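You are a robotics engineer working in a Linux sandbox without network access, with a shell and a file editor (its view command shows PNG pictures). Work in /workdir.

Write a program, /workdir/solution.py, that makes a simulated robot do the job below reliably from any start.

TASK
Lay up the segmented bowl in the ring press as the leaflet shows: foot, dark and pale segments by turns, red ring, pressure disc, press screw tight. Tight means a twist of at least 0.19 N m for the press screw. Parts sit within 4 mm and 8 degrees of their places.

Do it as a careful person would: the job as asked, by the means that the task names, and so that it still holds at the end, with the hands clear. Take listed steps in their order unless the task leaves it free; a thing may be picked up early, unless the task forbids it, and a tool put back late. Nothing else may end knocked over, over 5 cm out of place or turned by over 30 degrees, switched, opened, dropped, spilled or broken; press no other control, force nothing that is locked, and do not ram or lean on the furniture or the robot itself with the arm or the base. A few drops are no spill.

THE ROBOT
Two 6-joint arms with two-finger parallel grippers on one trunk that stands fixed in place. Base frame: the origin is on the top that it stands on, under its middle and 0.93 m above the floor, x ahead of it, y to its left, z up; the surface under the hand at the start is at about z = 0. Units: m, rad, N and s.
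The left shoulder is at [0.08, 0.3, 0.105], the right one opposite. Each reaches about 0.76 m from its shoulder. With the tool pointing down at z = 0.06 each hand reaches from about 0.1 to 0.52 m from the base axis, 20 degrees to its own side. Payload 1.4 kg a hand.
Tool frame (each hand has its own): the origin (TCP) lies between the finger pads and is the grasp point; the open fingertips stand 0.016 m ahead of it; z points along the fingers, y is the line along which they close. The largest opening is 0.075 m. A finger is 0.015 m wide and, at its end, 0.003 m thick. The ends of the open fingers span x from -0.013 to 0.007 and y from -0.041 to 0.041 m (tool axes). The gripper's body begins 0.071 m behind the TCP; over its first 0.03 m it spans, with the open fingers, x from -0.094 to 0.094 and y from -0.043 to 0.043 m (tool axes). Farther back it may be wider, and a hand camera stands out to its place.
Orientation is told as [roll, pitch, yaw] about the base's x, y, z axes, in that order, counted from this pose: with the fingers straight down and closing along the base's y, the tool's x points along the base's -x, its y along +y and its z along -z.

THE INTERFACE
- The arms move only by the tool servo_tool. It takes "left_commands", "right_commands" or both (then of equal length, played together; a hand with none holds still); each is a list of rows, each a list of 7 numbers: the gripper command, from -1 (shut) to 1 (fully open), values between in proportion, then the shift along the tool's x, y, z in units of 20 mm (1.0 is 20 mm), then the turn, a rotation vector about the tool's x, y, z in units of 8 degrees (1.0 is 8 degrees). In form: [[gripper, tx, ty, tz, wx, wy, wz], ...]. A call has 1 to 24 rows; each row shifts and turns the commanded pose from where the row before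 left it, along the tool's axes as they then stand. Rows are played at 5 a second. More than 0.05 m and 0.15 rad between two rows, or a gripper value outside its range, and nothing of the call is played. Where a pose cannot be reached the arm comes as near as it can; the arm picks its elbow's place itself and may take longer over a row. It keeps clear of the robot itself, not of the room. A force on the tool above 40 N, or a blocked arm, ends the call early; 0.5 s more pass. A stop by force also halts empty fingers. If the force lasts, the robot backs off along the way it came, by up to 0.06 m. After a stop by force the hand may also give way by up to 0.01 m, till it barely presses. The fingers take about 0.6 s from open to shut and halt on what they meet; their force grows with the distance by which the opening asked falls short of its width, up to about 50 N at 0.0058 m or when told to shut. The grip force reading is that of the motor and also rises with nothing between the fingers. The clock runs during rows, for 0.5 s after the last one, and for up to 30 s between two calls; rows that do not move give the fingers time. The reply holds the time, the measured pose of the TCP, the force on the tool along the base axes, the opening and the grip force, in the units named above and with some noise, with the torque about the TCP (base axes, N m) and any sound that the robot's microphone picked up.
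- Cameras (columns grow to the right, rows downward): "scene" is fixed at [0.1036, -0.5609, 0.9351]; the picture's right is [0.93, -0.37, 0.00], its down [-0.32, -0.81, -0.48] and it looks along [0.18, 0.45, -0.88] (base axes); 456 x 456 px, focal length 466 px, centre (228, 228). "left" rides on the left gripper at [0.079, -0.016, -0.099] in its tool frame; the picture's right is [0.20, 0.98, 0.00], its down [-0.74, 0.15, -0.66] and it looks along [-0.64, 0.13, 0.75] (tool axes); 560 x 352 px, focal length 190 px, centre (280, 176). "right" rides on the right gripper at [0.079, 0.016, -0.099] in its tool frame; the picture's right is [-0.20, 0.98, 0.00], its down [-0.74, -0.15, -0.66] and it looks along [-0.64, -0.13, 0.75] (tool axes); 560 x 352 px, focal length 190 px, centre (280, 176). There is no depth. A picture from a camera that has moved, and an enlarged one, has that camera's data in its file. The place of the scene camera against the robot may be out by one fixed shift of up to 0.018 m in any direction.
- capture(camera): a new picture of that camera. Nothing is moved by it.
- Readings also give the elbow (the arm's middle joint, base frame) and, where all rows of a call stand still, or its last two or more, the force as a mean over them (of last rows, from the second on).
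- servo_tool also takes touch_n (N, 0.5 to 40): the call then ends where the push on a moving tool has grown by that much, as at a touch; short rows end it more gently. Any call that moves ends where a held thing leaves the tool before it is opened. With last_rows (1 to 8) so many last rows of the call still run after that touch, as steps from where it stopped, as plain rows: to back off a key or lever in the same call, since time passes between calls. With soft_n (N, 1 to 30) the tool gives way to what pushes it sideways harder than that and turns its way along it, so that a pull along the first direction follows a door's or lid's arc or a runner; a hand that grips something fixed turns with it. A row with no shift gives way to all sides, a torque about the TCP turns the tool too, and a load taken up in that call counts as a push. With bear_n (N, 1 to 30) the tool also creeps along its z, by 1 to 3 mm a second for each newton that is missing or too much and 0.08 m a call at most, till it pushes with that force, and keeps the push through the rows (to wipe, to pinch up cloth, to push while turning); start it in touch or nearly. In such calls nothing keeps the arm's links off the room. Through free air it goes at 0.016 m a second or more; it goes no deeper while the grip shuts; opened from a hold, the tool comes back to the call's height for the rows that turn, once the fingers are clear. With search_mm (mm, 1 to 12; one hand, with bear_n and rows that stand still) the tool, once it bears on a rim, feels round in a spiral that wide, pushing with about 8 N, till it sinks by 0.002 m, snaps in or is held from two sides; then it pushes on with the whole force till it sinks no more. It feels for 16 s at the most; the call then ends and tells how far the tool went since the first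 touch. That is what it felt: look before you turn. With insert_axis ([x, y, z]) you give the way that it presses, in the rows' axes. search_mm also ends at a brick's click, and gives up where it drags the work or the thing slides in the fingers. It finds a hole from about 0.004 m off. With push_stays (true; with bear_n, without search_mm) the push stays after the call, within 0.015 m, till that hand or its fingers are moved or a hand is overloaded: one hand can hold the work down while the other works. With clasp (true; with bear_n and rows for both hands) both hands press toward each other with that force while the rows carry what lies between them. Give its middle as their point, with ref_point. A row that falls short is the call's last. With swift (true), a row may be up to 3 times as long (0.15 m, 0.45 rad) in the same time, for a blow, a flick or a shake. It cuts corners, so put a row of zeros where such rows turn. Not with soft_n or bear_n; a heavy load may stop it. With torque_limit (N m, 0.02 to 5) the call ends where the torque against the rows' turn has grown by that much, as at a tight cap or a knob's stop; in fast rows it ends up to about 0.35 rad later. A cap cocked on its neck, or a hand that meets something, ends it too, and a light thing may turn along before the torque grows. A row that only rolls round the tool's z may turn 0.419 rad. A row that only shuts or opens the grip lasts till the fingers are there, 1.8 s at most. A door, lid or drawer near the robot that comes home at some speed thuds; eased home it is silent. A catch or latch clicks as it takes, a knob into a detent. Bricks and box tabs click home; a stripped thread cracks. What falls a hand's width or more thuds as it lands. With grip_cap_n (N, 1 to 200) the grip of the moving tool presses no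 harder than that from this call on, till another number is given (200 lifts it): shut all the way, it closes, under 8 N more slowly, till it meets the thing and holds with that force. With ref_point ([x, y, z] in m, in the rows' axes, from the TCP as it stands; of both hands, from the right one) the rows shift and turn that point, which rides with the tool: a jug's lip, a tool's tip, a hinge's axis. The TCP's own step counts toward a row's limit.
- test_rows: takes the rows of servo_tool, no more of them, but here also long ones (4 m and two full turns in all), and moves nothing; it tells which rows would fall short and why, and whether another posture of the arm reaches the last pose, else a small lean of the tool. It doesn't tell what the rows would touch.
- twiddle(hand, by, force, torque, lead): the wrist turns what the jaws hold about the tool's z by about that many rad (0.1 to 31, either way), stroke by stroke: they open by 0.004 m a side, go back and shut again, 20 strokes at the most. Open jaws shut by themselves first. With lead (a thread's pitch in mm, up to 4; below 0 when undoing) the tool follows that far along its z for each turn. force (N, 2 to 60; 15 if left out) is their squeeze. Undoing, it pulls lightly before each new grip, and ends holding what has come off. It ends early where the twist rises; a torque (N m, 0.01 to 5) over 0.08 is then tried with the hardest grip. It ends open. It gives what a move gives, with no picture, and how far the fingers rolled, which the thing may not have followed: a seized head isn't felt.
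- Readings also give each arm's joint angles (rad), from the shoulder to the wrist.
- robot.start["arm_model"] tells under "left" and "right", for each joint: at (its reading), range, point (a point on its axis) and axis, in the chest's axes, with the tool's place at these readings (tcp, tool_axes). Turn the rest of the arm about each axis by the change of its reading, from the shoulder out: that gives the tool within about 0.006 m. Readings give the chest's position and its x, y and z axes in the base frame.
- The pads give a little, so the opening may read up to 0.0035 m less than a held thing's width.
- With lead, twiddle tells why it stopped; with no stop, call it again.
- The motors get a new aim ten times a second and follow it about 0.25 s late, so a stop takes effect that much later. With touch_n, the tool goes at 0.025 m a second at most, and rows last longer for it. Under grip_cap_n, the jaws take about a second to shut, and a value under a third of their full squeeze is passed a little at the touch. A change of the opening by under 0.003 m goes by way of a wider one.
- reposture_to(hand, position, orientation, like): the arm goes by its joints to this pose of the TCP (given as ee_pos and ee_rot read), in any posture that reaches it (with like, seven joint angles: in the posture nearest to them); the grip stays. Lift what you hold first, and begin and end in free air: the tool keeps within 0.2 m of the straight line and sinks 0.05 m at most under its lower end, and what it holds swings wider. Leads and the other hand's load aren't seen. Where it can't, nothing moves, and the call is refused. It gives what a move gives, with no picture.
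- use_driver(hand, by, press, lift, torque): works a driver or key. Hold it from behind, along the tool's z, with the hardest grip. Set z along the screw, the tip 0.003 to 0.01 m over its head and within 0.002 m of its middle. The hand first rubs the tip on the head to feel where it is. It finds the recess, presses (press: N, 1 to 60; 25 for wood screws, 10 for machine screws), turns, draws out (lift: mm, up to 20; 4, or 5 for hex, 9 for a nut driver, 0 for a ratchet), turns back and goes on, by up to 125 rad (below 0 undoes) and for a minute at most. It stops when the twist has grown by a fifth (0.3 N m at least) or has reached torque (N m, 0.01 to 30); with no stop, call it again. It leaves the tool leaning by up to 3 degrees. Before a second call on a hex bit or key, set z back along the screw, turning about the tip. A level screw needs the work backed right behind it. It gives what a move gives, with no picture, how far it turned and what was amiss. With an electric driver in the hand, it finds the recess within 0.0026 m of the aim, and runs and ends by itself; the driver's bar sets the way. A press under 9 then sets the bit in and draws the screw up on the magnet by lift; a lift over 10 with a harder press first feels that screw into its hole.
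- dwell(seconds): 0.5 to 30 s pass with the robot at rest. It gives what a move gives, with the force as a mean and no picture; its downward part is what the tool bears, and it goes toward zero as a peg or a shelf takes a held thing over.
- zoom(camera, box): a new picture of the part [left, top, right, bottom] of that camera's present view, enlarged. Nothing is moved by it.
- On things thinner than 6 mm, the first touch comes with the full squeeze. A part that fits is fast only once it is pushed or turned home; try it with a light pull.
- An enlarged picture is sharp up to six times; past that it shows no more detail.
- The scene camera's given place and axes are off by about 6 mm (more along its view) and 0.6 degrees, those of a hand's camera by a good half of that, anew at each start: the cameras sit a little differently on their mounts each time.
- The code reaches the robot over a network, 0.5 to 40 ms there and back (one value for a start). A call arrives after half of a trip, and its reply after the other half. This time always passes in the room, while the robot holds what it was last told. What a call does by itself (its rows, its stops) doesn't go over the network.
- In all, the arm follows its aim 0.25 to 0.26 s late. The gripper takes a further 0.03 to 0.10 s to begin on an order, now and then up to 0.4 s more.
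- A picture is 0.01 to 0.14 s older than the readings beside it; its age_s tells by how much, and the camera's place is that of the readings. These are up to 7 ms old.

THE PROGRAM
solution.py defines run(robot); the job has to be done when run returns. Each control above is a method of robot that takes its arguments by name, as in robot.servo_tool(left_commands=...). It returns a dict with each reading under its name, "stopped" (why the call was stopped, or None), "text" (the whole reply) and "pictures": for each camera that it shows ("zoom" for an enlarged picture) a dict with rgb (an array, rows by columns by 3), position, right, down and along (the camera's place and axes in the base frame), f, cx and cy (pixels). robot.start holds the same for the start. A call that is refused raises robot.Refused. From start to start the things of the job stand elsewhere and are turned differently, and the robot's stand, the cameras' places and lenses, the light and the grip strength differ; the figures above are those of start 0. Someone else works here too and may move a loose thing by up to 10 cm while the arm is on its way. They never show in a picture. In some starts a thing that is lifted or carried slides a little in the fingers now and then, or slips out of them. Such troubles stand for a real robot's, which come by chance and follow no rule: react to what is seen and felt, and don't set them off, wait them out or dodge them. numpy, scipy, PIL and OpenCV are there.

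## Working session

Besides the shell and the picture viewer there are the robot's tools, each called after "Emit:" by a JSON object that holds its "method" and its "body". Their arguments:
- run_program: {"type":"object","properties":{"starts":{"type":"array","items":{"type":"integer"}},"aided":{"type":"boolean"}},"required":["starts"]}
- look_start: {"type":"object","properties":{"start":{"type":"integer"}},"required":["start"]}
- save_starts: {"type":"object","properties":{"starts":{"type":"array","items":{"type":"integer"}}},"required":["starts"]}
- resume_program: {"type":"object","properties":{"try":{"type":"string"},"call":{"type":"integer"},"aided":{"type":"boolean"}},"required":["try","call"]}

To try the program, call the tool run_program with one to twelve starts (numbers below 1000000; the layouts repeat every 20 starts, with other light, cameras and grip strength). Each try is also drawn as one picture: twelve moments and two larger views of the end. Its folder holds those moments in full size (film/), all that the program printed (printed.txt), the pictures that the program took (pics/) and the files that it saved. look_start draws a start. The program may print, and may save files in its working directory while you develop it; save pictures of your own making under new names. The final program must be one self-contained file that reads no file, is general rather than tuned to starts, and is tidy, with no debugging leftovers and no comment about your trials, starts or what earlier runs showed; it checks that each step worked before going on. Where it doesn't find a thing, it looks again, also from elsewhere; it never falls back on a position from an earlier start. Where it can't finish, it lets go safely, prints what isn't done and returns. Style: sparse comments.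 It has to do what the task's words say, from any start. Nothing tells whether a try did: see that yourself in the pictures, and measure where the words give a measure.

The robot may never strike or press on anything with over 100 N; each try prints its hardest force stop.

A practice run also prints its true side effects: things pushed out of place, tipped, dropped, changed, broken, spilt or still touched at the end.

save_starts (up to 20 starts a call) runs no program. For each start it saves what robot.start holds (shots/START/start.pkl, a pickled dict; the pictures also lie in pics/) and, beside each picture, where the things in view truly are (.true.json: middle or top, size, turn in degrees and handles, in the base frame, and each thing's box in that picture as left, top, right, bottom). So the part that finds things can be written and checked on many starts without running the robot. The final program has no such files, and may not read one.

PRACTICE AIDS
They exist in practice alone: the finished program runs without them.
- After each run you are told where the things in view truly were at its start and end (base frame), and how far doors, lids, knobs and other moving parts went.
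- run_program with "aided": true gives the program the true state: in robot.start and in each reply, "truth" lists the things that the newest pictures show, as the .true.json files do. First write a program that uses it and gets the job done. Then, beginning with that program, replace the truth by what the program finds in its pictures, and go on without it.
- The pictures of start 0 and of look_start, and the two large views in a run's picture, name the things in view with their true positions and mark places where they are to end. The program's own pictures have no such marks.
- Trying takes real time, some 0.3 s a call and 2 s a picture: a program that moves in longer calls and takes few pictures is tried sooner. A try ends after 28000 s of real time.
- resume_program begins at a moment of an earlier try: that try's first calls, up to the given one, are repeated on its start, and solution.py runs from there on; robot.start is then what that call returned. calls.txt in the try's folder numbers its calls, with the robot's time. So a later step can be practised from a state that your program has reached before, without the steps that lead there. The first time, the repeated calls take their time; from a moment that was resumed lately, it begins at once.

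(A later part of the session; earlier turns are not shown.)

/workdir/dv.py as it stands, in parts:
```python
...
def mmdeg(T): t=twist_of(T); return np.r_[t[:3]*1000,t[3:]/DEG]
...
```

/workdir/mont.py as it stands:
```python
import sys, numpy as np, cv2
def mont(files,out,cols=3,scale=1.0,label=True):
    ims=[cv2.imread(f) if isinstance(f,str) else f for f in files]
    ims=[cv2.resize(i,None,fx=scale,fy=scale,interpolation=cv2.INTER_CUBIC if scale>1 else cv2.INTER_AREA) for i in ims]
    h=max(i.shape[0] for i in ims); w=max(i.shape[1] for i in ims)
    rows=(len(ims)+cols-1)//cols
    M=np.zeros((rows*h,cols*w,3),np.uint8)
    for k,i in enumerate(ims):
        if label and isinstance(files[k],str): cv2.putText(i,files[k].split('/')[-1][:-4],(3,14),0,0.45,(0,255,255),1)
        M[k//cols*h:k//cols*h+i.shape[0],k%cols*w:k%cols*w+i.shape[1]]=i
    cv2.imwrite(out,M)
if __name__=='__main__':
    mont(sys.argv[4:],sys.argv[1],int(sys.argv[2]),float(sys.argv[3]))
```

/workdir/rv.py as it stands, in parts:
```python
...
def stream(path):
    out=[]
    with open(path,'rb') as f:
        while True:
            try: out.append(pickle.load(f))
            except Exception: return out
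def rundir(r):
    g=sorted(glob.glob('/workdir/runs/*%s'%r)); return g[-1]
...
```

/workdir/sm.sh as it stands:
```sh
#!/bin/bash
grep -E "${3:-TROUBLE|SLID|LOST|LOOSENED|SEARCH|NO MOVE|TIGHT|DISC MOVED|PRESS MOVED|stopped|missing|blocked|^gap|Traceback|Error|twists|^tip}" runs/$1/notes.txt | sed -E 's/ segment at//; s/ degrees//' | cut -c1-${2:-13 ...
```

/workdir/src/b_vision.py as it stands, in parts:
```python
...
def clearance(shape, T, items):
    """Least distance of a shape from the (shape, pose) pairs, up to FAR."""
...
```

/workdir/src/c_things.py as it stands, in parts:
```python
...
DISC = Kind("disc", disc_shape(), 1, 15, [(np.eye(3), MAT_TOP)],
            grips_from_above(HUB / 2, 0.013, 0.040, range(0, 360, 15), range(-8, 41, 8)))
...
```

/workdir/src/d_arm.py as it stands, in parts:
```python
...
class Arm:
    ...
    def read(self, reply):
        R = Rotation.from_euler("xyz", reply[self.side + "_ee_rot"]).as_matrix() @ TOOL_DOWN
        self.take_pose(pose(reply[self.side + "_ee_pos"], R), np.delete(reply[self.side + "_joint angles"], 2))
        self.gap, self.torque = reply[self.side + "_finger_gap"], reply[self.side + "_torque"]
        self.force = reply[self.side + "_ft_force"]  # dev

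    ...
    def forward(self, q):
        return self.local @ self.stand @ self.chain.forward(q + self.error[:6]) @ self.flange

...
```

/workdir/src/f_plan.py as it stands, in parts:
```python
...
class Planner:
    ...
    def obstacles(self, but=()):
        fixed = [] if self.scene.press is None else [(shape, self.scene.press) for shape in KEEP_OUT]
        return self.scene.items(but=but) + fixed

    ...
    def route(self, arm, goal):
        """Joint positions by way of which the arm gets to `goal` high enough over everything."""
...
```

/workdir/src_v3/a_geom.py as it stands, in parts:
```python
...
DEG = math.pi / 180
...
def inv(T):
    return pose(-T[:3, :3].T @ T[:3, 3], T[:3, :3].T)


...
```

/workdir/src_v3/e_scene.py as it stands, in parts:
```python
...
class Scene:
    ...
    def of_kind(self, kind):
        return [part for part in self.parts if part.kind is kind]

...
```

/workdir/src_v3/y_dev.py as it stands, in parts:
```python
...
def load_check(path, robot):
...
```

```bash
cd /workdir && ./sm.sh 023_start24 150 | head -70; cat rv.py | head -60
```

```text
TIGHT route 0.3 -0.00958 (0.03 0.0174)
press [355.9 -7.9 42.0 0.0 0.0 0.8] missing () 20
SLID 197 0.714 [2.3 -0.1 -0.1 0.1 -1.0 -0.5]
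TROUBLE 217 the part lies otherwise than thought
blocked [-7.5 -3.6 -1.9 1.0 -1.3 -1.9] (0.5 -3 1.5)
TROUBLE 223 the hand met something
SLID 292 0.789 [1.7 -0.1 1.4 -1.3 -0.7 -0.0]
TROUBLE 392 the part is not where it was
SLID 507 0.821 [0.2 0.4 -0.9 -0.8 -5.2 -1.7]
TIGHT route 0.3 -0.00426 (0.0143 0.019)
TROUBLE 810 the part lies otherwise than thought
TROUBLE 877 the part lies otherwise than thought
SLID 918 0.878 [0.4 -2.2 0.3 1.6 0.3 0.5]
TROUBLE 977 the press cannot be made out
TIGHT route 0.3 -0.00849 (0.03 0.017)
SLID 1004 0.151 [-3.4 -2.8 -5.6 4.0 -5.3 0.1]
TROUBLE 1003 the held part cannot be made out
stopped right stopped in row 3 (right hand): the held thing left the tool; the comma ()
TROUBLE 1005 the part has slipped out
LOST disc [289.1 -169.3 67.3 -0.3 0.1 -0.4]
SLID 1021 0.74 [-0.3 -0.3 2.2 0.1 -0.3 0.2]
TIGHT route 0.3 -0.0101 (0.0172 0.03)
TROUBLE 1024 the press cannot be made out
TIGHT route 0.3 -0.00826 (0.03 0.017)
TIGHT route 0.3 -0.0116 (0.0172 0.03)
TROUBLE 1053 the press cannot be made out
TIGHT route 0.3 -0.00839 (0.03 0.017)
TIGHT route 0.3 -0.0138 (0.0166 0.03)
TROUBLE 1081 the press cannot be made out
TIGHT route 0.3 -0.00824 (0.03 0.017)
LOOSENED red 292.5 1.38
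LOOSENED red 337.5 0.863
LOOSENED red 22.5 1.04
SLID 1138 0.847 [1.9 -0.1 -1.6 -0.2 0.0 -0.3]
TROUBLE 1184 the part is not where it was
LOOSENED red 67.5 0.794
TIGHT route 0.3 -0.0143 (0.0129 0.021)
SLID 1295 0.726 [-1.1 -0.1 0.8 -0.2 6.3 0.0]
SLID 1305 0.739 [-1.5 -0.1 0.8 0.1 6.4 0.0]
SLID 1312 0.513 [-0.3 -0.1 0.4 -0.1 4.6 -0.3]
SLID 1315 0.834 [-1.6 0.1 0.9 0.3 7.8 0.5]
TROUBLE 1346 the part does not go into its place
stopped left out of reach (row 4 (row 4: the arm would meet the robot's body; short by 0.01 m and 0.052 rad))
TROUBLE 1349 the way is blocked
stopped left out of reach (row 1 (row 1: the arm would meet the robot's body; short by 0.013 m and 0.0 rad))
SLID 1369 0.851 [0.1 -0.2 2.0 -0.4 1.2 0.3]
TIGHT route 0.3 -0.0114 (0.00848 0.021)
LOOSENED red 202.5 0.834
LOOSENED red 247.5 433
LOOSENED red 292.5 433
LOOSENED red 337.5 433
LOOSENED red 22.5 433
LOOSENED red 112.5 433
LOOSENED red 157.5 433
TROUBLE 1424 the part is not where it was
TROUBLE 1445 the press cannot be made out
TROUBLE 1475 the press cannot be made out
TROUBLE 1508 the press cannot be made out
TROUBLE 1527 the part is not where it was
TROUBLE 1548 the press cannot be made out
TROUBLE 1580 the press cannot be made out
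SLID 1608 0.854 [1.3 -0.1 2.0 -0.1 -0.5 -0.3]
TROUBLE 1611 the press cannot be made out
TROUBLE 1636 the part is not where it was
TROUBLE 1646 the part is not where it was
TROUBLE 1654 the part is not where it was
TROUBLE 1674 the press cannot be made out
TROUBLE 1705 the press cannot be made out
TROUBLE 1725 the part is not where it was
TROUBLE 1732 the part is not where it was
"""rv.py run n1 n2 ... : draw the recorded model on pictures"""
from dv import *
import sys,os
from PIL import Image
def stream(path):
    out=[]
    with open(path,'rb') as f:
        while True:
            try: out.append(pickle.load(f))
            except Exception: return out
def rundir(r):
    g=sorted(glob.glob('/workdir/runs/*%s'%r)); return g[-1]
_P={}
def picture(run,n):
    if run not in _P:
        ns=[c+1 for c,name,_,_ in stream(run+'/replies.pkl') if name in('capture','zoom')]
        fs=sorted((f for f in glob.glob(run+'/pics/*.png')),key=lambda f:int(os.path.basename(f).split('_')[0]))
        _P[run]=dict(zip(ns,fs[len(fs)-len(ns):]))
    f=_P[run][n]; j=json.load(open(f[:-3]+'json'))
    return dict(rgb=np.array(Image.open(f).convert('RGB')),**{k:j[k] for k in j if k!='rgb'})
KN={k.name:k for k in KINDS}
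def getview(run,n,R=None):
    R=R or stream(run+'/records.pkl'); rs=[r for r in R if r['n']==n]
    p=picture(run,n)
    if not rs: return View(p,camera_of(p),np.zeros(2,np.float32)),None
    r=rs[-1]; v=View(p,r['camera'],r['cast']); v.number=n
    v.hand=[(hand_shape(r.get('gap',33)),r['hand'])]
    return v,r
def overlay(run,n,R=None,k=2):
    v,r=getview(run,n,R); im=draw(v,[],k,text=str(n))
    if r is None: return im
    items=[(KN[a].shape,T) for a,T,_,_ in r['parts']]+([(PRESS,r['press'])] if r['press'] is not None else [])
    for it,seen in zip(items,[p[2] for p in r['parts']]+[None]):
        draw(v,[it],k,[o for o in items if o is not it],im,(0,255,0) if seen else (0,255,255) if seen is None else (255,255,0))
    return im
if __name__=='__main__':
    run=rundir(sys.argv[1]); R=stream(run+'/records.pkl'); ns=[int(a) for a in sys.argv[2:]]
    show([overlay(run,n,R) for n in ns],2 if len(ns)<=4 else 3,0.7 if len(ns)<=4 else 0.47)
```

```bash
cd /workdir && grep -n "TROUBLE 977" -B14 runs/023_start24/notes.txt | cut -c1-140; sed -n '/TROUBLE 1024/,/TROUBLE 1081/p' runs/023_start24/notes.txt | grep -vE "^press off|tries|CHECK" | cut -c1-130 | head -70; cat src/y_dev.py | head -60
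```

```text
914-   laid 964 red segment at 157.5 degrees 0.733 68 (1.24 -0.392 -0.154) (-0.233 0.271 -0.248)
915-CHECKPOINT 17 call 964 t 640 cpu 75.4
916-MOVE 640 964 pressure disc right [493.0 -216.1 36.1 -0.3 0.1 -0.7] 10 1.47 False
917-route 0 0.00373 (0.03 0.03)
918-near 969 0.746 0.964 [0.1 -0.5 0.7 0.0 -0.1 -0.3]
919-near 971 0.725 0.948 [-0.4 0.2 -0.3 -0.1 0.1 0.3]
920-grasp off [-1.4 0.1 -0.6 -0.0 -0.4 0.3]
921-hold 974 0.696 0.931 [-1.4 -0.6 -0.2 -0.0 0.4 0.1] gap 0.0366
922-in hand [-1.4 -0.6 -0.2 -0.0 0.4 0.1]
923-route 0.14 0.002 (0.0149 0.03)
924-hold 976 0.732 0.96 [0.0 -0.0 -0.0 0.0 0.1 0.0] gap 0.0366
925-press 976 (0.714 0.952 42)
926-hold 978 0.719 0.954 [0.0 -0.0 -0.0 0.0 -0.0 0.2] gap 0.0366
927-press 978 (0.684 0.929 42)
928:TROUBLE 977 the press cannot be made out
TROUBLE 1024 the press cannot be made out
TIGHT route 0.3 -0.00826 (0.03 0.017)
hold 1028 0.741 0.97 [-0.0 0.0 0.0 0.0 -0.0 0.3] gap 0.0364
set down [-1.2 0.5 -0.1 -0.2 0.4 0.1]
route 0.09 0.002 (0.0145 0.03)
press 1037 (0.535 0.779 217)
   laid 1037 red segment at 202.5 degrees 0.749 100 (-0.901 -0.667 -0.0922) (0.0256 0.141 -0.123)
   laid 1037 red segment at 247.5 degrees 0.838 48 (0.38 0.21 0.0867) (-0.0225 -0.0189 -0.372)
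   laid 1037 red segment at 292.5 degrees 0.771 51 (-0.846 -0.2 -0.0432) (0.165 0.00446 0.715)
   laid 1037 red segment at 337.5 degrees 0.71 86 (0.449 -1.63 -0.0823) (0.207 -0.356 -0.773)
   laid 1037 red segment at 22.5 degrees 0.683 25 (-1.02 0.126 -0.104) (-0.0771 0.105 -0.121)
   laid 1037 red segment at 67.5 degrees 0.729 64 (-0.939 -0.366 -0.222) (-0.287 0.0536 -0.43)
   laid 1037 red segment at 112.5 degrees 0.926 35 (0.331 0.54 -0.0249) (0.0942 0.0073 -0.315)
   laid 1037 red segment at 157.5 degrees 0.662 91 (3.09 -0.442 -0.0371) (-0.413 -0.0841 -0.159)
route 0 0.012 (0.03 0.03)
press 1040 (0.62 0.875 184)
   laid 1040 red segment at 202.5 degrees 0.751 74 (-0.705 -0.761 -0.0532) (0.0317 0.0504 -0.426)
   laid 1040 red segment at 247.5 degrees 0.75 99 (0.186 0.072 -0.0907) (0.398 0.0154 -0.588)
   laid 1040 red segment at 292.5 degrees 0.814 63 (-0.806 -0.104 -0.101) (0.0229 -0.0195 -0.251)
   laid 1040 red segment at 337.5 degrees 0.774 74 (1.03 -1.58 -0.0867) (-0.0438 -0.118 0.0746)
   laid 1040 red segment at 22.5 degrees 0.749 87 (-1.03 -0.415 -0.29) (-0.233 0.121 -0.118)
   laid 1040 red segment at 67.5 degrees 0.723 87 (0.355 -0.892 -0.426) (-0.645 0.00368 -0.651)
   laid 1040 red segment at 112.5 degrees 0.675 39 (0.00283 0.191 -0.323) (-1.06 0.0683 -0.835)
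   laid 1040 red segment at 157.5 degrees 0.746 30 (1.48 -0.456 -0.048) (0.0476 -0.0149 -0.253)
MOVE 711 1040 pressure disc right [288.2 -168.6 37.0 -0.5 0.0 0.4] 17 1.04 False
route 0 0.012 (0.03 0.03)
near 1045 0.763 0.969 [0.3 -0.7 -0.1 -0.1 0.1 -0.1]
near 1047 0.742 0.944 [0.2 -0.0 -0.1 -0.0 0.0 0.3]
grasp off [-1.0 0.6 0.5 0.1 0.0 0.0]
hold 1050 0.734 0.977 [-1.0 -0.6 0.4 0.1 0.0 0.1] gap 0.0366
in hand [-1.0 -0.6 0.4 0.1 0.0 0.1]
TIGHT route 0.3 -0.0116 (0.0172 0.03)
hold 1052 0.723 0.966 [-0.0 -0.0 -0.0 -0.0 0.1 0.2] gap 0.0366
press 1052 (0.731 0.976 42)
hold 1054 0.724 0.954 [0.0 0.0 -0.0 0.0 -0.0 0.1] gap 0.0366
press 1054 (0.707 1 48)
TROUBLE 1053 the press cannot be made out
TIGHT route 0.3 -0.00839 (0.03 0.017)
hold 1057 0.745 0.983 [-0.0 -0.0 0.0 0.0 -0.1 0.3] gap 0.0366
set down [-0.1 0.5 -0.4 0.0 0.1 -0.1]
route 0 0.002 (0.0155 0.03)
press 1066 (0.546 0.818 303)
   laid 1066 red segment at 202.5 degrees 0.726 98 (-0.849 -0.785 0.0449) (-0.364 0.0603 -0.478)
   laid 1066 red segment at 247.5 degrees 0.708 98 (-0.04 0.153 -0.023) (0.47 -0.0685 -0.125)
   laid 1066 red segment at 292.5 degrees 0.718 57 (-1.16 0.0152 0.0234) (0.00968 -0.0529 -0.0857)
   laid 1066 red segment at 337.5 degrees 0.753 76 (1.03 -1.57 -0.0428) (0.0283 -0.0781 0.234)
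   laid 1066 red segment at 22.5 degrees 0.771 89 (-1.42 -0.268 -0.174) (-0.179 0.0854 0.0976)
   laid 1066 red segment at 67.5 degrees 0.756 87 (0.381 -0.723 -0.219) (-0.5 -0.0408 -0.691)
   laid 1066 red segment at 112.5 degrees 0.688 80 (0.913 0.581 -0.456) (-0.805 0.659 0.236)
   laid 1066 red segment at 157.5 degrees 0.617 103 (1.44 -0.481 0.00582) (-0.369 0.119 0.0235)
MOVE 736 1066 pressure disc right [289.9 -168.4 36.8 -0.2 -0.1 -0.2] 17 1.04 False
route 0 0.012 (0.03 0.03)
near 1071 0.764 0.964 [0.2 -0.6 0.2 0.1 0.2 -0.1]
near 1074 0.742 0.949 [0.4 -0.5 -0.2 0.0 0.0 -0.3]
grasp off [0.6 -0.8 -0.1 0.2 -0.0 0.1]
hold 1078 0.728 0.96 [-0.2 -0.2 -0.6 -0.1 0.2 0.2] gap 0.0366
in hand [-0.2 -0.2 -0.6 -0.1 0.2 0.2]
TIGHT route 0.3 -0.0138 (0.0166 0.03)
hold 1080 0.724 0.966 [-0.0 -0.0 0.0 0.0 0.0 0.1] gap 0.0366
press 1080 (0.691 0.93 43)
hold 1082 0.719 0.954 [0.0 -0.0 -0.0 0.0 0.0 -0.0] gap 0.0366
press 1082 (0.695 0.955 44)
TROUBLE 1081 the press cannot be made out
import os, pickle, time
_NOTES = None
_RECORDS = []
def millis(T):
    t = twist_of(T)
    return "[" + " ".join("%.1f" % v for v in np.r_[t[:3] * 1000, t[3:] / DEG]) + "]"
def _fmt(a):
    if isinstance(a, (float, np.floating)): return "%.3g" % a
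    if isinstance(a, (tuple, list, np.ndarray)): return "(" + " ".join(_fmt(x) for x in a) + ")"
    return str(a)
def note(*a):
    if _NOTES is not None:
        _NOTES.write(" ".join(_fmt(x) for x in a) + "\n"); _NOTES.flush()
def record(view, scene):
    r = dict(gap=round(abs(view.hand[0][0].hulls[0][0][1]) * 2000), n=getattr(view, "number", 0), camera=view.camera, cast=view.cast, press=scene.press, hand=view.hand and view.hand[0][1],
             parts=[(p.kind.name, p.T, p.seen is view, p.score) for p in scene.parts])
    if _NOTES is not None and _NOTES is not sys.stdout:
        with open("records.pkl", "ab") as f: pickle.dump(r, f)
import sys
class Counting:
    def __init__(self, robot):
        self._r, self.count, self.start, self.Refused, self.t = robot, 0, robot.start, robot.Refused, 0
    def __getattr__(self, name):
        f = getattr(self._r, name)
        def call(**k):
            r = f(**k); self.count += 1; self.t = r.get("t", self.t)
            with open("replies.pkl", "ab") as fh:
                pickle.dump((self.count, name, k, {a: b for a, b in r.items() if a != "pictures"}), fh)
            return r
        return call
RESUME = None
def start_notes(robot):
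    global _NOTES
    _NOTES = open("notes.txt", "w")
    return Counting(robot)
class _Pick(pickle.Pickler):
    def persistent_id(self, o):
        if isinstance(o, Kind): return ("kind", o.name)
        if isinstance(o, Grip): return ("grip", next((k.name, (k.grips + k.spares).index(o)) for k in KINDS if o in k.grips + k.spares))
        if isinstance(o, Counting): return ("robot", 0)
        if isinstance(o, View): return ("view", 0)
        if isinstance(o, type) and o.__name__ in ("Job", "Arm", "Scene", "Planner", "Place", "Part", "Chain"): return ("class", o.__name__)
def checkpoint(job, n=None):
    if _NOTES is None or _NOTES is sys.stdout: return
    note("CHECKPOINT", sum(p.part is not None for p in job.places), "call", job.robot.count, "t", job.robot.t, "cpu", time.process_time())
    with open("check%04d.pkl" % job.robot.count, "wb") as f:
        _Pick(f).dump((job, job.robot.start))
def load_check(path, robot):
    class U(pickle.Unpickler):
        def persistent_load(self, i):
            if i[0] == "kind": return next(k for k in KINDS if k.name == i[1])
            if i[0] == "grip": return next(k.grips + k.spares for k in KINDS if k.name == i[1][0])[i[1][1]]
            if i[0] == "class": return globals()[i[1]]
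            return robot if i[0] == "robot" else None
    job, start = U(open(path, "rb")).load()
    robot.start = start
    return job
def restore(robot):
    return load_check(RESUME, robot) if RESUME else None
class Stop(Exception): pass
```

```bash
cd /workdir && python rv.py 023_start24 976 978 1052 1080
```

```text
(no output)
```

View /workdir/v/a.png

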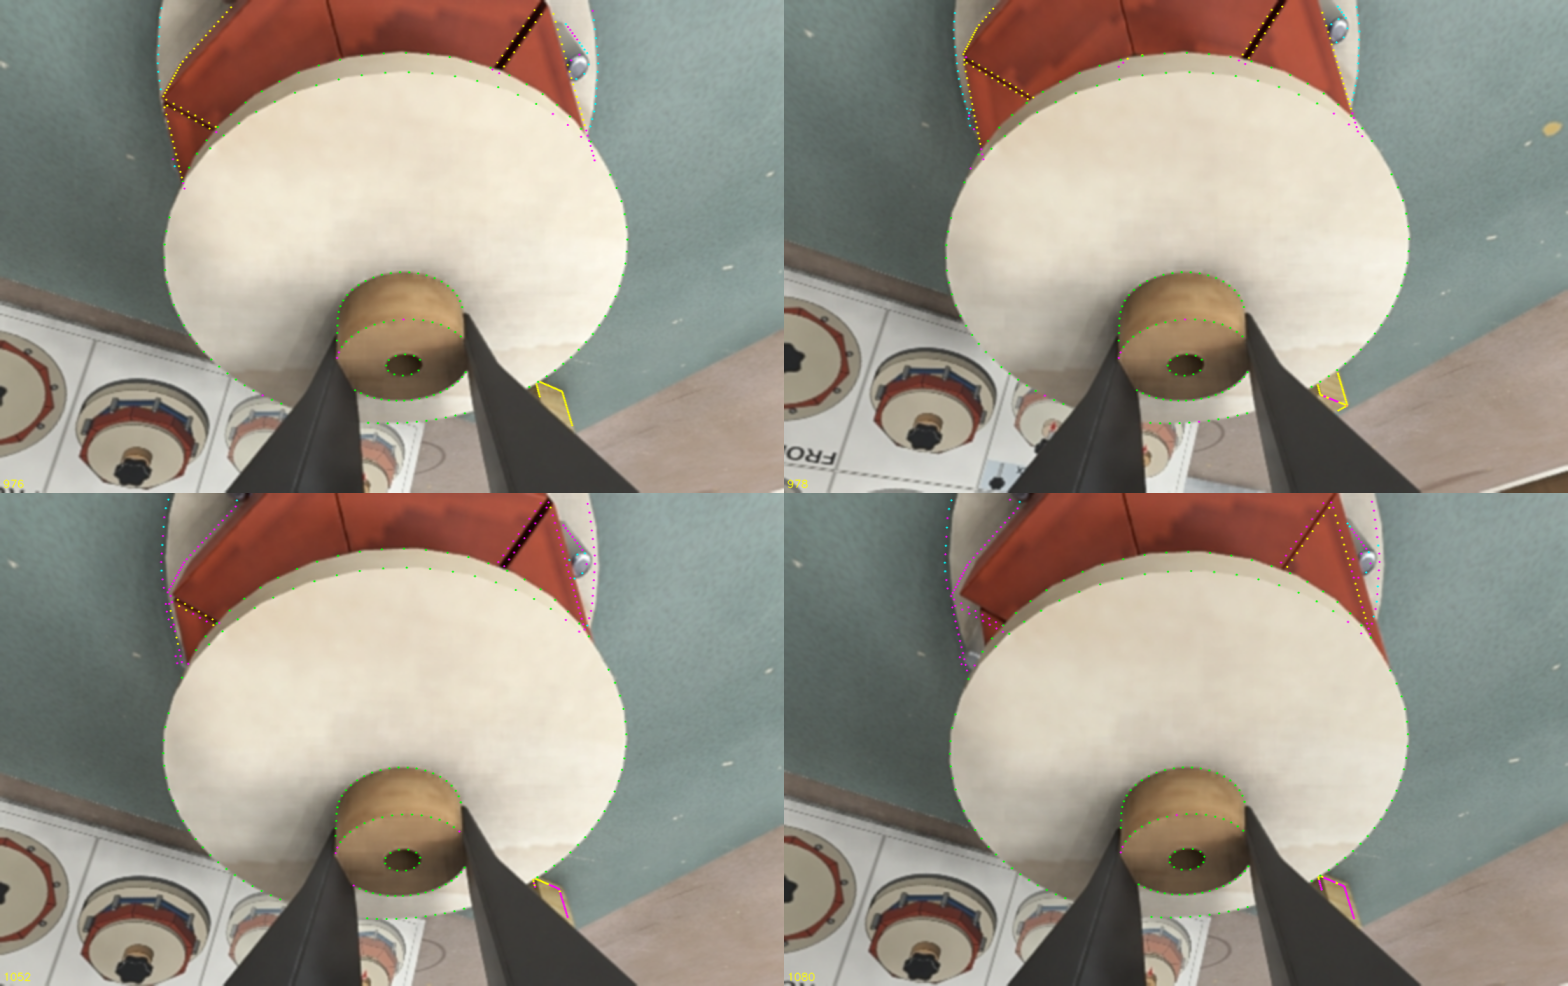

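```bash
cd /workdir && cat src/b_vision.py
```

```text
# ---------------------------------------------------------------- pictures

# Colours are (log R/G, log G/B) after white balance. Per material: hue, its
# spread (degrees), and the range of saturation.
MATERIALS = {
    "maple": (64, 7, 0.18, 0.36),
    "walnut": (36, 6, 0.24, 0.38),
    "foot": (43, 5, 0.44, 0.70),
    "red": (22, 6, 0.52, 1.20),
    "hub": (53, 4, 0.30, 0.58),
    "pale": (56, 5, 0.09, 0.17),
    "fence": (-139, 14, 0.26, 1.20),
}
MAT_COLOUR = np.array([-0.07, 0.056], np.float32)


def chroma(rgb):
    light = np.log(rgb + np.float32(14))
    return light[..., :2] - light[..., 1:]


def likeness(colour, material):
    hue, spread, low, high = MATERIALS[material]
    c, s = math.cos(hue * DEG), math.sin(hue * DEG)
    along = np.maximum(c * colour[..., 0] + s * colour[..., 1], 1e-3)
    across = (c * colour[..., 1] - s * colour[..., 0]) / (along * spread * DEG + 0.006)
    beyond = np.log(along / np.clip(along, low, high)) / 0.13
    return np.exp(-0.5 * (across ** 2 + beyond ** 2))


def colour_cast(rgb):
    """The camera's colour cast, told by the green mat; None if too little of it shows."""
    small = cv2.resize(rgb, None, fx=0.25, fy=0.25, interpolation=cv2.INTER_AREA).astype(np.float32)
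    colour = chroma(small)[(small[..., 1] > 70) & (small[..., 1] < 190)]
    centre = MAT_COLOUR
    for radius in (0.07, 0.045, 0.03):
        near = colour[np.linalg.norm(colour - centre, axis=1) < radius]
        if len(near) < 200:
            return None
        centre = np.median(near, axis=0)
    return centre - MAT_COLOUR


class View:
    """A picture with the pose of its camera."""

    def __init__(self, picture, camera, cast):
        self.rgb = cv2.GaussianBlur(picture["rgb"].astype(np.float32), (0, 0), 0.7)
        self.size = np.array(self.rgb.shape[1::-1])
        self.f = picture["f"]
        self.centre = np.array([picture["cx"] - 0.5, picture["cy"] - 0.5])
        self.camera = camera
        self.cast = cast
        self.hand = []
        self.masks = {}

    def pixels(self, local):
        return local[..., :2] * (self.f / np.maximum(local[..., 2:], 1e-3)) + self.centre

    def project(self, points):
        return self.pixels(apply(inv(self.camera), points))

    def on_plane(self, pixels, z):
        flat = (np.asarray(pixels, float) - self.centre) / self.f
        rays = np.concatenate([flat, np.ones_like(flat[..., :1])], axis=-1) @ self.camera[:3, :3].T
        reach = (z - self.camera[2, 3]) / np.minimum(rays[..., 2:], -1e-3)
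        return self.camera[:3, 3] + rays * reach

    def inside(self, pixels, border=2):
        return ((pixels > border) & (pixels < self.size - 1 - border)).all(axis=-1)

    def sample(self, pixels):
        pixels = pixels.astype(np.float32)
        return cv2.remap(self.rgb, pixels[..., 0], pixels[..., 1], cv2.INTER_LINEAR,
                         borderMode=cv2.BORDER_REPLICATE)

    def outline(self, items, grow=0):
        """Mask of the pixels that the (shape, pose) pairs cover."""
        mask = np.zeros(self.size[::-1], np.uint8)
        for shape, T in items:
            for hull in shape.hulls:
                local = apply(inv(self.camera) @ T, hull)
                if local[:, 2].min() > 0.005:
                    pixels = np.clip(self.pixels(local), -5000, 5000).round().astype(np.int32)
                    cv2.fillConvexPoly(mask, cv2.convexHull(pixels), 1)
        kernel = np.ones((2 * abs(grow) + 1,) * 2)
        return (cv2.dilate(mask, kernel) if grow > 0 else cv2.erode(mask, kernel)) > 0

    def mask(self, material):
        if material not in self.masks:
            mask = (self.likeness(self.rgb, material) > 0.3).astype(np.uint8)
            self.masks[material] = cv2.medianBlur(mask, 3) > 0
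        return self.masks[material]

    def likeness(self, rgb, material):
        colour = chroma(rgb) - self.cast
        if material == "black":
            grey = np.exp(-0.5 * (colour ** 2).sum(axis=-1) / 0.06 ** 2)
            return grey * np.clip((105 - rgb[..., 1]) / 25, 0, 1)
        if material == "mat":
            return np.exp(-0.5 * ((colour - MAT_COLOUR) ** 2).sum(axis=-1) / 0.04 ** 2)
        return likeness(colour, material)


def camera_of(picture):
    axes = np.array([picture["right"], picture["down"], picture["along"]], float).T
    return pose(picture["position"], Rotation.from_matrix(axes).as_matrix())


# ---------------------------------------------------------------- shapes

def ngon(apothem, sides, phase=0.0):
    angle = phase + (np.arange(sides) + 0.5) * 2 * math.pi / sides
    return apothem / math.cos(math.pi / sides) * np.c_[np.cos(angle), np.sin(angle)]


FAR = 0.03


def slab(outline, z0, z1):
    return np.array([(*p, z) for p in outline for z in (z0, z1)])


def box(*ranges):
    return np.array(list(itertools.product(*ranges)), float)


class Shape:
    """The edges of a thing that show in pictures, and the convex solids that hide what is behind it."""

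    def __init__(self, material=None, step=0.002):
        self.material = material
        self.step = step
        self.samples = np.zeros((0, 14))
        self.solids, self.hulls = [], []
        self.corners = np.zeros((0, 3))

    def edge(self, a, b, face1, face2, smooth=False, tinted=True):
        """An edge between two faces; a smooth one shows only as outline."""
        a, b = np.array(a, float), np.array(b, float)
        count = max(1, round(norm(b - a) / self.step))
        points = a + np.outer((np.arange(count) + 0.5) / count, b - a)
        rest = np.r_[unit(b - a), unit(face1), unit(face2), smooth, tinted]
        self.samples = np.vstack([self.samples, np.c_[points, np.tile(rest, (count, 1))]])

    def loop(self, outline, z, facing=1, outward=1, tinted=True):
        for a, b in zip(outline, np.roll(outline, -1, axis=0)):
            side = outward * np.array([b[1] - a[1], a[0] - b[0], 0])
            self.edge((*a, z), (*b, z), side, facing * UP, tinted=tinted)

    def solid(self, corners):
        planes = np.unique(ConvexHull(corners).equations.round(6), axis=0)
        self.solids.append(planes)
        self.hulls.append(corners)
        self.corners = np.vstack([self.corners, corners])
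        return self

    def prism(self, outline, z0, z1, smooth=False, top=True, bottom=True, walls=True, tinted=True):
        if top:
            self.loop(outline, z1, 1, tinted=tinted)
        if bottom:
            self.loop(outline, z0, -1, tinted=tinted)
        along = np.roll(outline, -1, axis=0) - outline
        faces = np.c_[along[:, 1], -along[:, 0], 0 * along[:, 0]]
        if walls:
            for i, p in enumerate(outline):
                self.edge((*p, z0), (*p, z1), faces[i - 1], faces[i], smooth, tinted)
        self.solid(slab(outline[::max(1, len(outline) // 12)], z0, z1))
        return self

    def skin(self):
        """Points along the edges of the solids."""
        points = [self.corners]
        for hull in self.hulls:
            for i, j in {tuple(sorted(pair)) for face in ConvexHull(hull).simplices for pair in zip(face, face[[1, 2, 0]])}:
                count = int(norm(hull[i] - hull[j]) / 0.009)
                points.append(np.linspace(hull[i], hull[j], count + 2)[1:-1])
        points = np.vstack(points)
        return points[np.unique((points / 0.003).round(), axis=0, return_index=True)[1]]

    def distance(self, points):
        """Least distance of the points (in the shape's frame) from the solids; negative inside."""
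        low, high = self.corners.min(axis=0) - FAR, self.corners.max(axis=0) + FAR
        points = points[((points > low) & (points < high)).all(axis=1)]
        if not len(points):
            return FAR
        return min((points @ planes[:, :3].T + planes[:, 3]).max(axis=1).min() for planes in self.solids)

    def hides(self, eye, points, grow):
        """Which of the points (in the shape's frame) are hidden from the eye."""
        hidden = np.zeros(len(points), bool)
        for planes in self.solids:
            at_eye = planes[:, :3] @ eye + planes[:, 3] - grow
            at_point = points @ planes[:, :3].T + planes[:, 3] - grow
            cross = at_eye / (at_eye - at_point + 1e-12)
            enter = np.where(at_eye > 0, np.where(at_point > 0, 2, cross), 0).max(axis=1)
            leave = np.where((at_eye <= 0) & (at_point > 0), cross, 1).min(axis=1)
            hidden |= enter < leave
        return hidden


def clearance(shape, T, items):
    """Least distance of a shape from the (shape, pose) pairs, up to FAR."""
    least = FAR
    for other, U in items:
        between = inv(U) @ T
        corners = apply(between, shape.corners)
        if (corners.min(0) < other.corners.max(0) + least).all() and (corners.max(0) > other.corners.min(0) - least).all():
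            least = min(least, other.distance(apply(between, shape.skin)),
                        shape.distance(apply(inv(between), other.skin)))
    return least


def lowest(shape, T):
    return apply(T, shape.corners)[:, 2].min()


def hidden_by(view, points, others, grow=0.0007):
    """Which points are hidden by the hand or by other (shape, pose) pairs."""
    hidden = np.zeros(len(points), bool)
    for shape, T in [*view.hand, *others]:
        back = inv(T)
        hidden |= shape.hides(apply(back, view.camera[:3, 3]), apply(back, points), grow)
    return hidden


class Edges:
    """The edges found in a picture near those that a shape at a given pose would show."""

    def __init__(self, view, shape, T, others, reach):
        eye = apply(inv(T), view.camera[:3, 3])
        rows = shape.samples
        sight = unit(eye - rows[:, :3])
        facing = np.c_[(sight * rows[:, 6:9]).sum(1), (sight * rows[:, 9:12]).sum(1)]
        outline = (facing > 0).sum(1) == 1
        crease = (facing > 0.13).all(1) & (rows[:, 12] == 0)
        to_camera = inv(view.camera) @ T
        local = apply(to_camera, rows[:, :3])
        keep = (outline | crease) & view.inside(view.pixels(local), 4) & (local[:, 2] > 0.02)
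        keep[keep] = ~hidden_by(view, apply(T, rows[keep, :3]), others)
        if len(shape.solids) > 1:
            keep[keep] = ~shape.hides(eye, rows[keep, :3], -0.0004)
        rows, local, outline = rows[keep], local[keep], outline[keep]
        self.count = len(rows)
        if self.count < 8:
            self.count = 0
            return
        self.points, self.outline, self.reach = rows[:, :3], outline, reach
        self.pixels = view.pixels(local)
        R = to_camera[:3, :3]
        tangent = unit(view.pixels(local + 1e-4 * rows[:, 3:6] @ R.T) - self.pixels)
        outward = view.pixels(local + 1e-4 * (rows[:, 6:9] + rows[:, 9:12]) @ R.T) - self.pixels
        normal = tangent[:, ::-1] * (1, -1)
        self.normal = normal * np.where((normal * outward).sum(1) < 0, -1, 1)[:, None]
        pull = np.c_[self.normal, -(self.normal * local[:, :2]).sum(1) / local[:, 2]] * view.f / local[:, 2:]
        pull = pull @ R
        self.slope = np.c_[pull, np.cross(self.points, pull)]

        steps = np.arange(-reach - 3, reach + 4)
        line = self.pixels[:, None] + steps[None, :, None] * self.normal[:, None]
        profile = sum(view.sample(line + k * tangent[:, None]) for k in (-1.5, 0, 1.5)) / 3
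        contrast = np.linalg.norm(profile[:, 2:] - profile[:, :-2], axis=2)
        before, here, after = contrast[:, 1:-3], contrast[:, 2:-2], contrast[:, 3:-1]
        relative = here / (profile[:, 3:-3].mean(2) + 40)
        self.weight = np.where((here > before) & (here >= after), relative ** 2 / (relative ** 2 + 0.07 ** 2), 0)
        self.offset = steps[3:-3] + np.clip(0.5 * (after - before) / (2 * here - before - after + 1e-6), -0.5, 0.5)
        if shape.material:
            like = view.likeness(profile, shape.material) ** 0.3
            inner, outer = np.maximum(like[:, :-6], like[:, 1:-5]), like[:, 6:]
            fits = np.where(outline[:, None], inner * (1 - 0.35 * outer), 0.7 * np.minimum(inner, outer))
            self.weight = self.weight * np.where(rows[:, 13:] > 0, 0.12 + 0.88 * fits, 0.8)

    def support(self, shifts, width):
        """Each sample's best evidence near the given shift, and where that lies."""
        near = self.weight * np.exp(-0.5 * ((self.offset - shifts[:, None]) / width) ** 2)
        best = near.argmax(axis=1)
        index = np.arange(self.count)
        return near[index, best], self.offset[index, best]

    def search(self, mean, root, tries=1500):
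        """The pose change, drawn from the prior, that puts most samples on edges."""
        table = cv2.GaussianBlur(cv2.dilate(self.weight.astype(np.float32), np.ones((1, 3))), (5, 1), 1.0)
        table = np.pad(table, ((0, 0), (1, 1)))
        some = np.arange(0, self.count, max(1, self.count // 90))
        gain = (self.slope[some] @ root).astype(np.float32)
        start = (self.slope[some] @ mean + self.reach + 1.5).astype(np.float32)
        rng = np.random.default_rng(0)
        draws = rng.standard_normal((tries, 6), np.float32)
        draws[0] = 0
        for spread in (0.4, 0.15, None):
            cell = np.clip(draws @ gain.T + start, 0, table.shape[1] - 1).astype(int)
            score = table[some, cell].mean(axis=1) - 0.002 * (draws ** 2).sum(axis=1)
            best = draws[np.argsort(-score)[:12]]
            if spread:
                draws = np.repeat(best, tries // 24, axis=0)
                draws = np.vstack([best, draws + spread * rng.standard_normal(draws.shape, np.float32)])
        return mean + root @ best[0]


def twist_of(T):
    return np.r_[T[:3, 3], rotvec(T)]


def from_twist(twist):
    return pose(twist[:3], rot(twist[3:]))


def spread(shifts, turns, axes=np.eye(3)):
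    """Root of a pose covariance: deviations along (mm) and about (degrees) the given axes."""
    root = np.zeros((6, 6))
    root[:3, :3] = axes * (np.ones(3) * shifts * 1e-3)
    root[3:, 3:] = axes * (np.ones(3) * turns * DEG)
    return root


class Fit:
    """Pose of a shape in a picture, from a guess with a spread (in the shape's frame).

    `score` is the mean evidence of the edge samples, `cover` the share of them that lie on an edge.
    """

    def __init__(self, view, shape, guess, root, others=(), reaches=(12, 5, 3), start=None):
        self.T = guess if start is None else start
        self.score = self.cover = 0.0
        self.count = 0
        self.covariance = root @ root.T
        prior = np.linalg.inv(self.covariance)
        for stage, reach in enumerate(reaches):
            edges = Edges(view, shape, self.T, others, reach)
            if not edges.count:
                self.score = self.cover = self.count = 0
                return
            home = twist_of(inv(self.T) @ guess)
            step = np.zeros(6)
            if reach > 6:
                step = edges.search(home if stage == 0 and start is None else step, root / (1 + 2 * stage))
            gain = min(1.0, 120 / edges.count) * 2.0
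            for width in (2.0, 1.4, 1.0, 0.8) if reach > 3 else (1.0, 0.8, 0.7):
                weight, target = edges.support(edges.slope @ step, width)
                weighted = edges.slope.T * (weight * gain)
                information = weighted @ edges.slope + prior
                step = np.linalg.solve(information, weighted @ target + prior @ home)
            self.T = self.T @ from_twist(step)
        weight, _ = edges.support(edges.slope @ step, 0.9)
        self.score, self.cover, self.count = float(weight.mean()), float((weight > 0.15).mean()), edges.count
        self.covariance = np.linalg.inv(information)
```

```bash
cd /workdir && cat t37.py; cat dv.py | head -30; cat ed.py; ls runs/023_start24/*.pkl | tr '\n' ' ' | sed 's#runs/023_start24/##g'
```

```text
from rv import *
class R:
    def test_rows(s,**k): return {'text':''}
run=rundir(sys.argv[1]); job=load_check(sorted(glob.glob(run+'/check*.pkl'))[-1],R()); P=job.planner
part=job.scene.of_kind(SCREW)[0]; print(mmdeg(part.T), 'axis', part.T[:3,2]*100, 'press', mmdeg(job.scene.press))
for a in job.arms:
    for i,g in enumerate(SCREW.grips):
        T=part.T@g.G
        if T[2,2]<-0.75 and abs(T[2,1])<0.2:
            q=a.inverse(T)
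            print(a.side,i,'pitch',(32,40,48,56,70,85)[i%6],'z',T[:3,2]*100,'q',None if q is None else q/DEG,P.reach_cost(a,T),'low %.1f'%((lowest(hand_bulk(55),T)-lowest(part.kind.shape,part.T))*1e3),[(j,round(clearance(hand_bulk(55),T,[o])*1000)) for j,o in enumerate(P.obstacles([part])) if clearance(hand_bulk(55),T,[o])<0.01])
import glob,pickle,time,json
from mont import mont
exec(open('/workdir/src/a_geom.py').read())
for _f in sorted(glob.glob('/workdir/src/[b-y]*.py')): exec(compile(open(_f).read(),_f,'exec'))
np.set_printoptions(precision=1,suppress=True,linewidth=230)
def load(r): return pickle.load(open(f'/workdir/runs/{r}/log.pkl','rb'))
def show(ims,cols=3,scale=1,out='/workdir/v/a.png'): mont([np.ascontiguousarray(i[...,::-1]) for i in ims],out,cols,scale)
def draw(view,items,k=2,others=(),im=None,col=(0,255,0),text=None):
    if im is None: im=cv2.resize(np.clip(view.rgb,0,255).astype(np.uint8),None,fx=k,fy=k,interpolation=cv2.INTER_CUBIC)
    for sh,T in items:
        e=Edges(view,sh,T,others,3)
        if not e.count: continue
        w,_=e.support(np.zeros(e.count),0.9)
        for p,ww in zip(e.pixels,w):
            cv2.circle(im,tuple(np.round(((p+0.5)*k-0.5)*16).astype(int)),14,col if ww>0.15 else (255,0,255),-1,cv2.LINE_AA,4)
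    if text: cv2.putText(im,text,(4,im.shape[0]-8),0,0.5,(255,255,0),1,cv2.LINE_AA)
    return im
def mmdeg(T): t=twist_of(T); return np.r_[t[:3]*1000,t[3:]/DEG]
from scipy.spatial import cKDTree
def bundle(make,p,obs,sig,iters=6,verbose=True):
    """obs: list of dict(view,T,root,T0,others). sig: prior sd per param (m)"""
    keys=[k for k in p if sig.get(k,0.003)>0]; p0=dict(p)
    for it in range(iters):
        sh=make(p); tree=cKDTree(sh.samples[:,:3]+1e-5*sh.samples[:,6:9])
        D=[]
        for k in keys:
            s2=make({**p,k:p[k]+1e-7}); D.append((s2.samples[:,:3]-sh.samples[:,:3])/1e-7)
        D=np.array(D)
        H=np.diag([1/sig.get(k,0.003)**2 for k in keys]); g=H@np.array([p0[k]-p[k] for k in keys]); sc=[]
        for o in obs:

def sub(p,a,b):
    p='/workdir/src/'+p; s=open(p).read(); assert s.count(a)==1,(p,a,s.count(a)); open(p,'w').write(s.replace(a,b))
def between(p,a,b,new):
    p='/workdir/src/'+p; s=open(p).read(); i=s.index(a); j=s.index(b,i) if b else len(s); open(p,'w').write(s[:i]+new+s[j:])
check0060.pkl check0087.pkl check0112.pkl check0139.pkl check0166.pkl check0185.pkl check0212.pkl check0217.pkl check0224.pkl check0300.pkl check0325.pkl check0351.pkl check0389.pkl check0392.pkl check0412.pkl check0438.pkl check0486.pkl check0513.pkl check0543.pkl check0571.pkl check0596.pkl check0623.pkl check0676.pkl check0700.pkl check0725.pkl check0810.pkl check0877.pkl check0925.pkl check0964.pkl check0993.pkl check1011.pkl check1040.pkl check1066.pkl check1107.pkl check1126.pkl check1153.pkl check1181.pkl check1200.pkl check1224.pkl check1245.pkl check1359.pkl check1422.pkl check1431.pkl check1461.pkl check1492.pkl check1525.pkl check1533.pkl check1565.pkl check1597.pkl check1628.pkl check1641.pkl check1651.pkl check1661.pkl check1691.pkl check1722.pkl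 check1729.pkl check1738.pkl check1744.pkl check1751.pkl check1758.pkl check1765.pkl check1771.pkl check1777.pkl check1783.pkl records.pkl replies.pkl 
```

```bash
cd /workdir && cat > t39.py <<'E'
from rv import *
class R:
    def test_rows(s,**k): return {'text':''}
def state(run,n):
    cs=[c for c in sorted(glob.glob(run+'/check*.pkl')) if int(c[-8:-4])<=n]
    job=load_check(cs[-1],R())
    rep=[r for r in stream(run+'/replies.pkl') if r[0]<=n and r[1]=='servo_tool'][-1][3]
    for a in job.arms: a.read(rep); a.aim=a.q.copy(); a.opening=a.gap
    return job
if __name__=='__main__':
    run=rundir('023_start24'); job=state(run,1078); P=job.planner; arm=job.arms[1]
    rec=[r for r in stream(run+'/records.pkl') if r['n']==1078][-1]
    disc=job.scene.of_kind(DISC)[0]; disc.T=[T for a,T,_,_ in rec['parts'] if a=='disc'][0]
    arm.held,arm.hold=disc,inv(arm.tool)@disc.T
    print('disc',mmdeg(disc.T),'q',arm.q/DEG)
    job2=state(run,1080); goal=job2.arms[1].q; print('goal',goal/DEG)
    cs=P.route(arm,goal)
    for c in cs: print(c/DEG, mmdeg(arm.forward(c)@arm.hold))
    corners=[arm.q,*cs]
    obs=P.obstacles([disc])
    for a,b in zip(corners,corners[1:]):
        for q in np.linspace(a,b,7):
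            T=arm.forward(q)@arm.hold
            print(mmdeg(T),[(j,round(clearance(DISC.shape,T,[o])*1000)) for j,o in enumerate(obs) if clearance(DISC.shape,T,[o])<0.025])
    for r in stream(run+'/replies.pkl'):
        if 1077<=r[0]<=1080: print(r[0],r[1],np.round(r[2].get('right_commands',0),1), r[3].get('right_ft_force'))
E
python t39.py; grep -c TIGHT runs/023_*/notes.txt | tr '\n' ' '
```

```text
disc [ 289.7 -169.6   65.8   -0.4    0.5   -0.5] q [43.3 28.6 58.1 77.1 88.5  2.8]
goal [43.2 31.9 45.8 85.7 88.7  2.8]
[43.3 28.6 58.1 77.1 88.5  2.8] [ 289.7 -169.6   65.8   -0.4    0.5   -0.5]
[43.2 31.9 45.8 85.7 88.7  2.8] [ 291.2 -169.2   94.4   -0.2    0.1   -0.5]
[43.2 31.9 45.8 85.7 88.7  2.8] [ 291.2 -169.2   94.4   -0.2    0.1   -0.5]
[ 289.7 -169.6   65.8   -0.4    0.5   -0.5] [(20, 17)]
[ 289.7 -169.6   65.8   -0.4    0.5   -0.5] [(20, 17)]
[ 289.7 -169.6   65.8   -0.4    0.5   -0.5] [(20, 17)]
[ 289.7 -169.6   65.8   -0.4    0.5   -0.5] [(20, 17)]
[ 289.7 -169.6   65.8   -0.4    0.5   -0.5] [(20, 17)]
[ 289.7 -169.6   65.8   -0.4    0.5   -0.5] [(20, 17)]
[ 289.7 -169.6   65.8   -0.4    0.5   -0.5] [(20, 17)]
[ 289.7 -169.6   65.8   -0.4    0.5   -0.5] [(20, 17)]
[ 290.3 -169.2   70.8   -0.4    0.5   -0.5] [(20, 16)]
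[ 290.7 -169.    75.7   -0.3    0.4   -0.5] [(20, 16)]
[ 291.  -168.8   80.5   -0.3    0.3   -0.5] [(20, 20)]
[ 291.2 -168.8   85.2   -0.3    0.2   -0.5] [(20, 23)]
[ 291.3 -168.9   89.9   -0.2    0.2   -0.5] [(20, 23)]
[ 291.2 -169.2   94.4   -0.2    0.1   -0.5] [(20, 24)]
[ 291.2 -169.2   94.4   -0.2    0.1   -0.5] [(20, 24)]
[ 291.2 -169.2   94.4   -0.2    0.1   -0.5] [(20, 24)]
[ 291.2 -169.2   94.4   -0.2    0.1   -0.5] [(20, 24)]
[ 291.2 -169.2   94.4   -0.2    0.1   -0.5] [(20, 24)]
[ 291.2 -169.2   94.4   -0.2    0.1   -0.5] [(20, 24)]
[ 291.2 -169.2   94.4   -0.2    0.1   -0.5] [(20, 24)]
[ 291.2 -169.2   94.4   -0.2    0.1   -0.5] [(20, 24)]
1077 zoom 0 None
1078 servo_tool [[-1.  -1.3  0.1 -0.6 -0.  -0.5 -0. ]
 [-1.  -2.3  1.  -0.9 -0.2 -0.2 -0.4]
 [-1.  -2.1  1.7 -0.2 -0.2  0.3 -0.6]
 [-1.  -1.6  1.8  0.1 -0.2  0.3 -0.6]
 [-1.  -0.7  0.9  0.2 -0.1  0.2 -0.3]] [-3.4, -2.2, -3.8]
1079 zoom 0 None
1080 servo_tool [[-1.  -0.1 -0.  -0.4  0.  -0.   0. ]
 [-1.  -0.1  0.  -0.5 -0.  -0.  -0. ]
 [-1.  -0.1  0.  -0.5 -0.  -0.  -0. ]] [-2.8, -2.4, -4.1]
runs/023_start22/notes.txt:3 runs/023_start23/notes.txt:1 runs/023_start24/notes.txt:11 runs/023_start26/notes.txt:2 runs/023_start27/notes.txt:2 runs/023_start29/notes.txt:3 runs/023_start30/notes.txt:2 runs/023_start31/notes.txt:1 runs/023_start33/notes.txt:0 runs/023_start34/notes.txt:1 runs/023_start36/notes.txt:4 runs/023_start37/notes.txt:3 
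```

```bash
cd /workdir && sed -i 's/job=state(run,1078)/job=state(run,1077)/; s/job2=state(run,1080)/job2=state(run,1078)/; s/np.linspace(a,b,7)/np.linspace(a,b,6)[1:]/' t39.py && python t39.py | grep -v "^ \[" | head -30
```

```text
disc [ 289.7 -169.6   65.8   -0.4    0.5   -0.5] q [ 28.1  -6.4 120.5  50.1  89.    4.1]
goal [43.3 28.6 58.1 77.1 88.5  2.8]
[ 28.1  -6.4 112.5  50.1  89.    4.1] [ 323.7 -150.2  106.9    3.5   -6.4   -0.4]
[43.3 28.6 58.1 77.1 88.5  2.8] [354.4  -7.3 152.8  -0.3   0.4  16. ]
[43.3 28.6 58.1 77.1 88.5  2.8] [354.4  -7.3 152.8  -0.3   0.4  16. ]
[ 296.9 -165.5   73.6    0.4   -0.9   -0.5] [(2, 20), (13, 20), (20, 14)]
[ 303.9 -161.5   81.6    1.2   -2.3   -0.4] [(2, 18), (3, 19), (5, 24), (10, 18), (13, 16), (20, 13)]
[ 310.7 -157.6   89.8    2.    -3.6   -0.4] [(2, 17), (3, 12), (5, 18), (10, 14), (13, 10), (20, 8)]
[ 317.3 -153.9   98.2    2.7   -5.    -0.4] [(2, 15), (3, 7), (5, 17), (10, 17), (13, 7), (20, 11)]
[ 323.7 -150.2  106.9    3.5   -6.4   -0.4] [(2, 14), (3, 3), (5, 24), (10, 25), (13, 4), (20, 19)]
[ 337.  -122.4  123.7    2.9   -5.     2.9] [(1, 23), (2, 12), (3, 12), (13, 12)]
[347.1 -93.6 136.7   2.2  -3.6   6.2] [(2, 24), (3, 19), (13, 19)]
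[353.5 -64.4 145.9   1.4  -2.2   9.5] []
[356.  -35.4 151.2   0.6  -0.9  12.7] []
[354.4  -7.3 152.8  -0.3   0.4  16. ] []
[354.4  -7.3 152.8  -0.3   0.4  16. ] []
[354.4  -7.3 152.8  -0.3   0.4  16. ] []
[354.4  -7.3 152.8  -0.3   0.4  16. ] []
[354.4  -7.3 152.8  -0.3   0.4  16. ] []
[354.4  -7.3 152.8  -0.3   0.4  16. ] []
1077 zoom 0 None
1078 servo_tool [[-1.  -1.3  0.1 -0.6 -0.  -0.5 -0. ]
1079 zoom 0 None
1080 servo_tool [[-1.  -0.1 -0.  -0.4  0.  -0.   0. ]
```

```bash
cd /workdir && for r in runs/023_start* runs/022_start{1,8,12,15}; do echo -n "$r: "; sed -n '/MOVE.*pressure disc/,/MOVE.*press screw/p' $r/notes.txt | grep -E "^press [0-9]" | head -7 | sed -E 's/press [0-9]+ \([0-9.]+ ([0-9.]+) ([0-9]+)\)/\2/' | tr '\n' ' '; sed -n '/MOVE.*pressure disc/,$p' $r/notes.txt | grep -m1 "laid.*pressure disc" | cut -c20-70;  echo; done | grep -v '^$'; ls runs/023_start24 | grep -v check
```

```text
runs/023_start22: 38 29 265 352 146 88 116 e disc 0.715 168 (-0.445 -0.425 -0.717) (-0.0225 -0
runs/023_start23: 94 96 106 113 80 65 e disc 0.766 168 (1.44 -0.0753 -0.704) (-0.0961 0.4
runs/023_start24: 42 42 218 177 213 43 43 
runs/023_start26: 57 62 57 59 62 62 63 e disc 0.756 172 (0.264 0.861 -0.756) (0.0752 0.19 
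runs/023_start27: 95 107 121 97 95 173 re disc 0.771 163 (0.376 -0.374 -0.667) (0.074 -0.0
runs/023_start29: 98 109 102 110 104 226 e disc 0.768 170 (0.447 0.113 -0.62) (-0.103 -0.134
runs/023_start30: 50 28 95 193 109 65 65 e disc 0.777 152 (0.374 0.348 -0.767) (-0.114 0.047
runs/023_start31: 92 88 101 96 106 96 94 e disc 0.74 174 (0.0709 -0.519 -0.738) (0.0682 0.06
runs/023_start33: 60 84 82 74 55 205 e disc 0.764 173 (0.036 -0.93 -0.595) (0.201 0.211 
runs/023_start34: 75 108 92 105 79 72 re disc 0.784 162 (-1.15 0.345 -0.852) (0.00519 -0.
runs/023_start36: 62 71 77 77 49 208 re disc 0.777 161 (-0.497 0.416 -0.624) (3.31e-05 0
runs/023_start37: 71 77 77 70 70 74 66 re disc 0.748 166 (0.0736 0.587 -0.782) (-0.0135 0.
runs/022_start1: 64 88 78 80 68 81 80 re disc 0.757 156 (1.49 0.366 -0.95) 0.287
runs/022_start8: 103 79 92 89 138 e disc 0.741 164 (0.193 -0.259 -1.03) 0.101
runs/022_start12: 77 97 98 73 193 e disc 0.741 180 (0.127 -0.154 -0.698) 0.219
runs/022_start15: 59 96 92 92 55 211 re disc 0.763 172 (1.1 -0.812 -1.15) 0.176
calls.txt
film
film.png
notes.txt
pics
printed.txt
records.pkl
replies.pkl
solution.py
```

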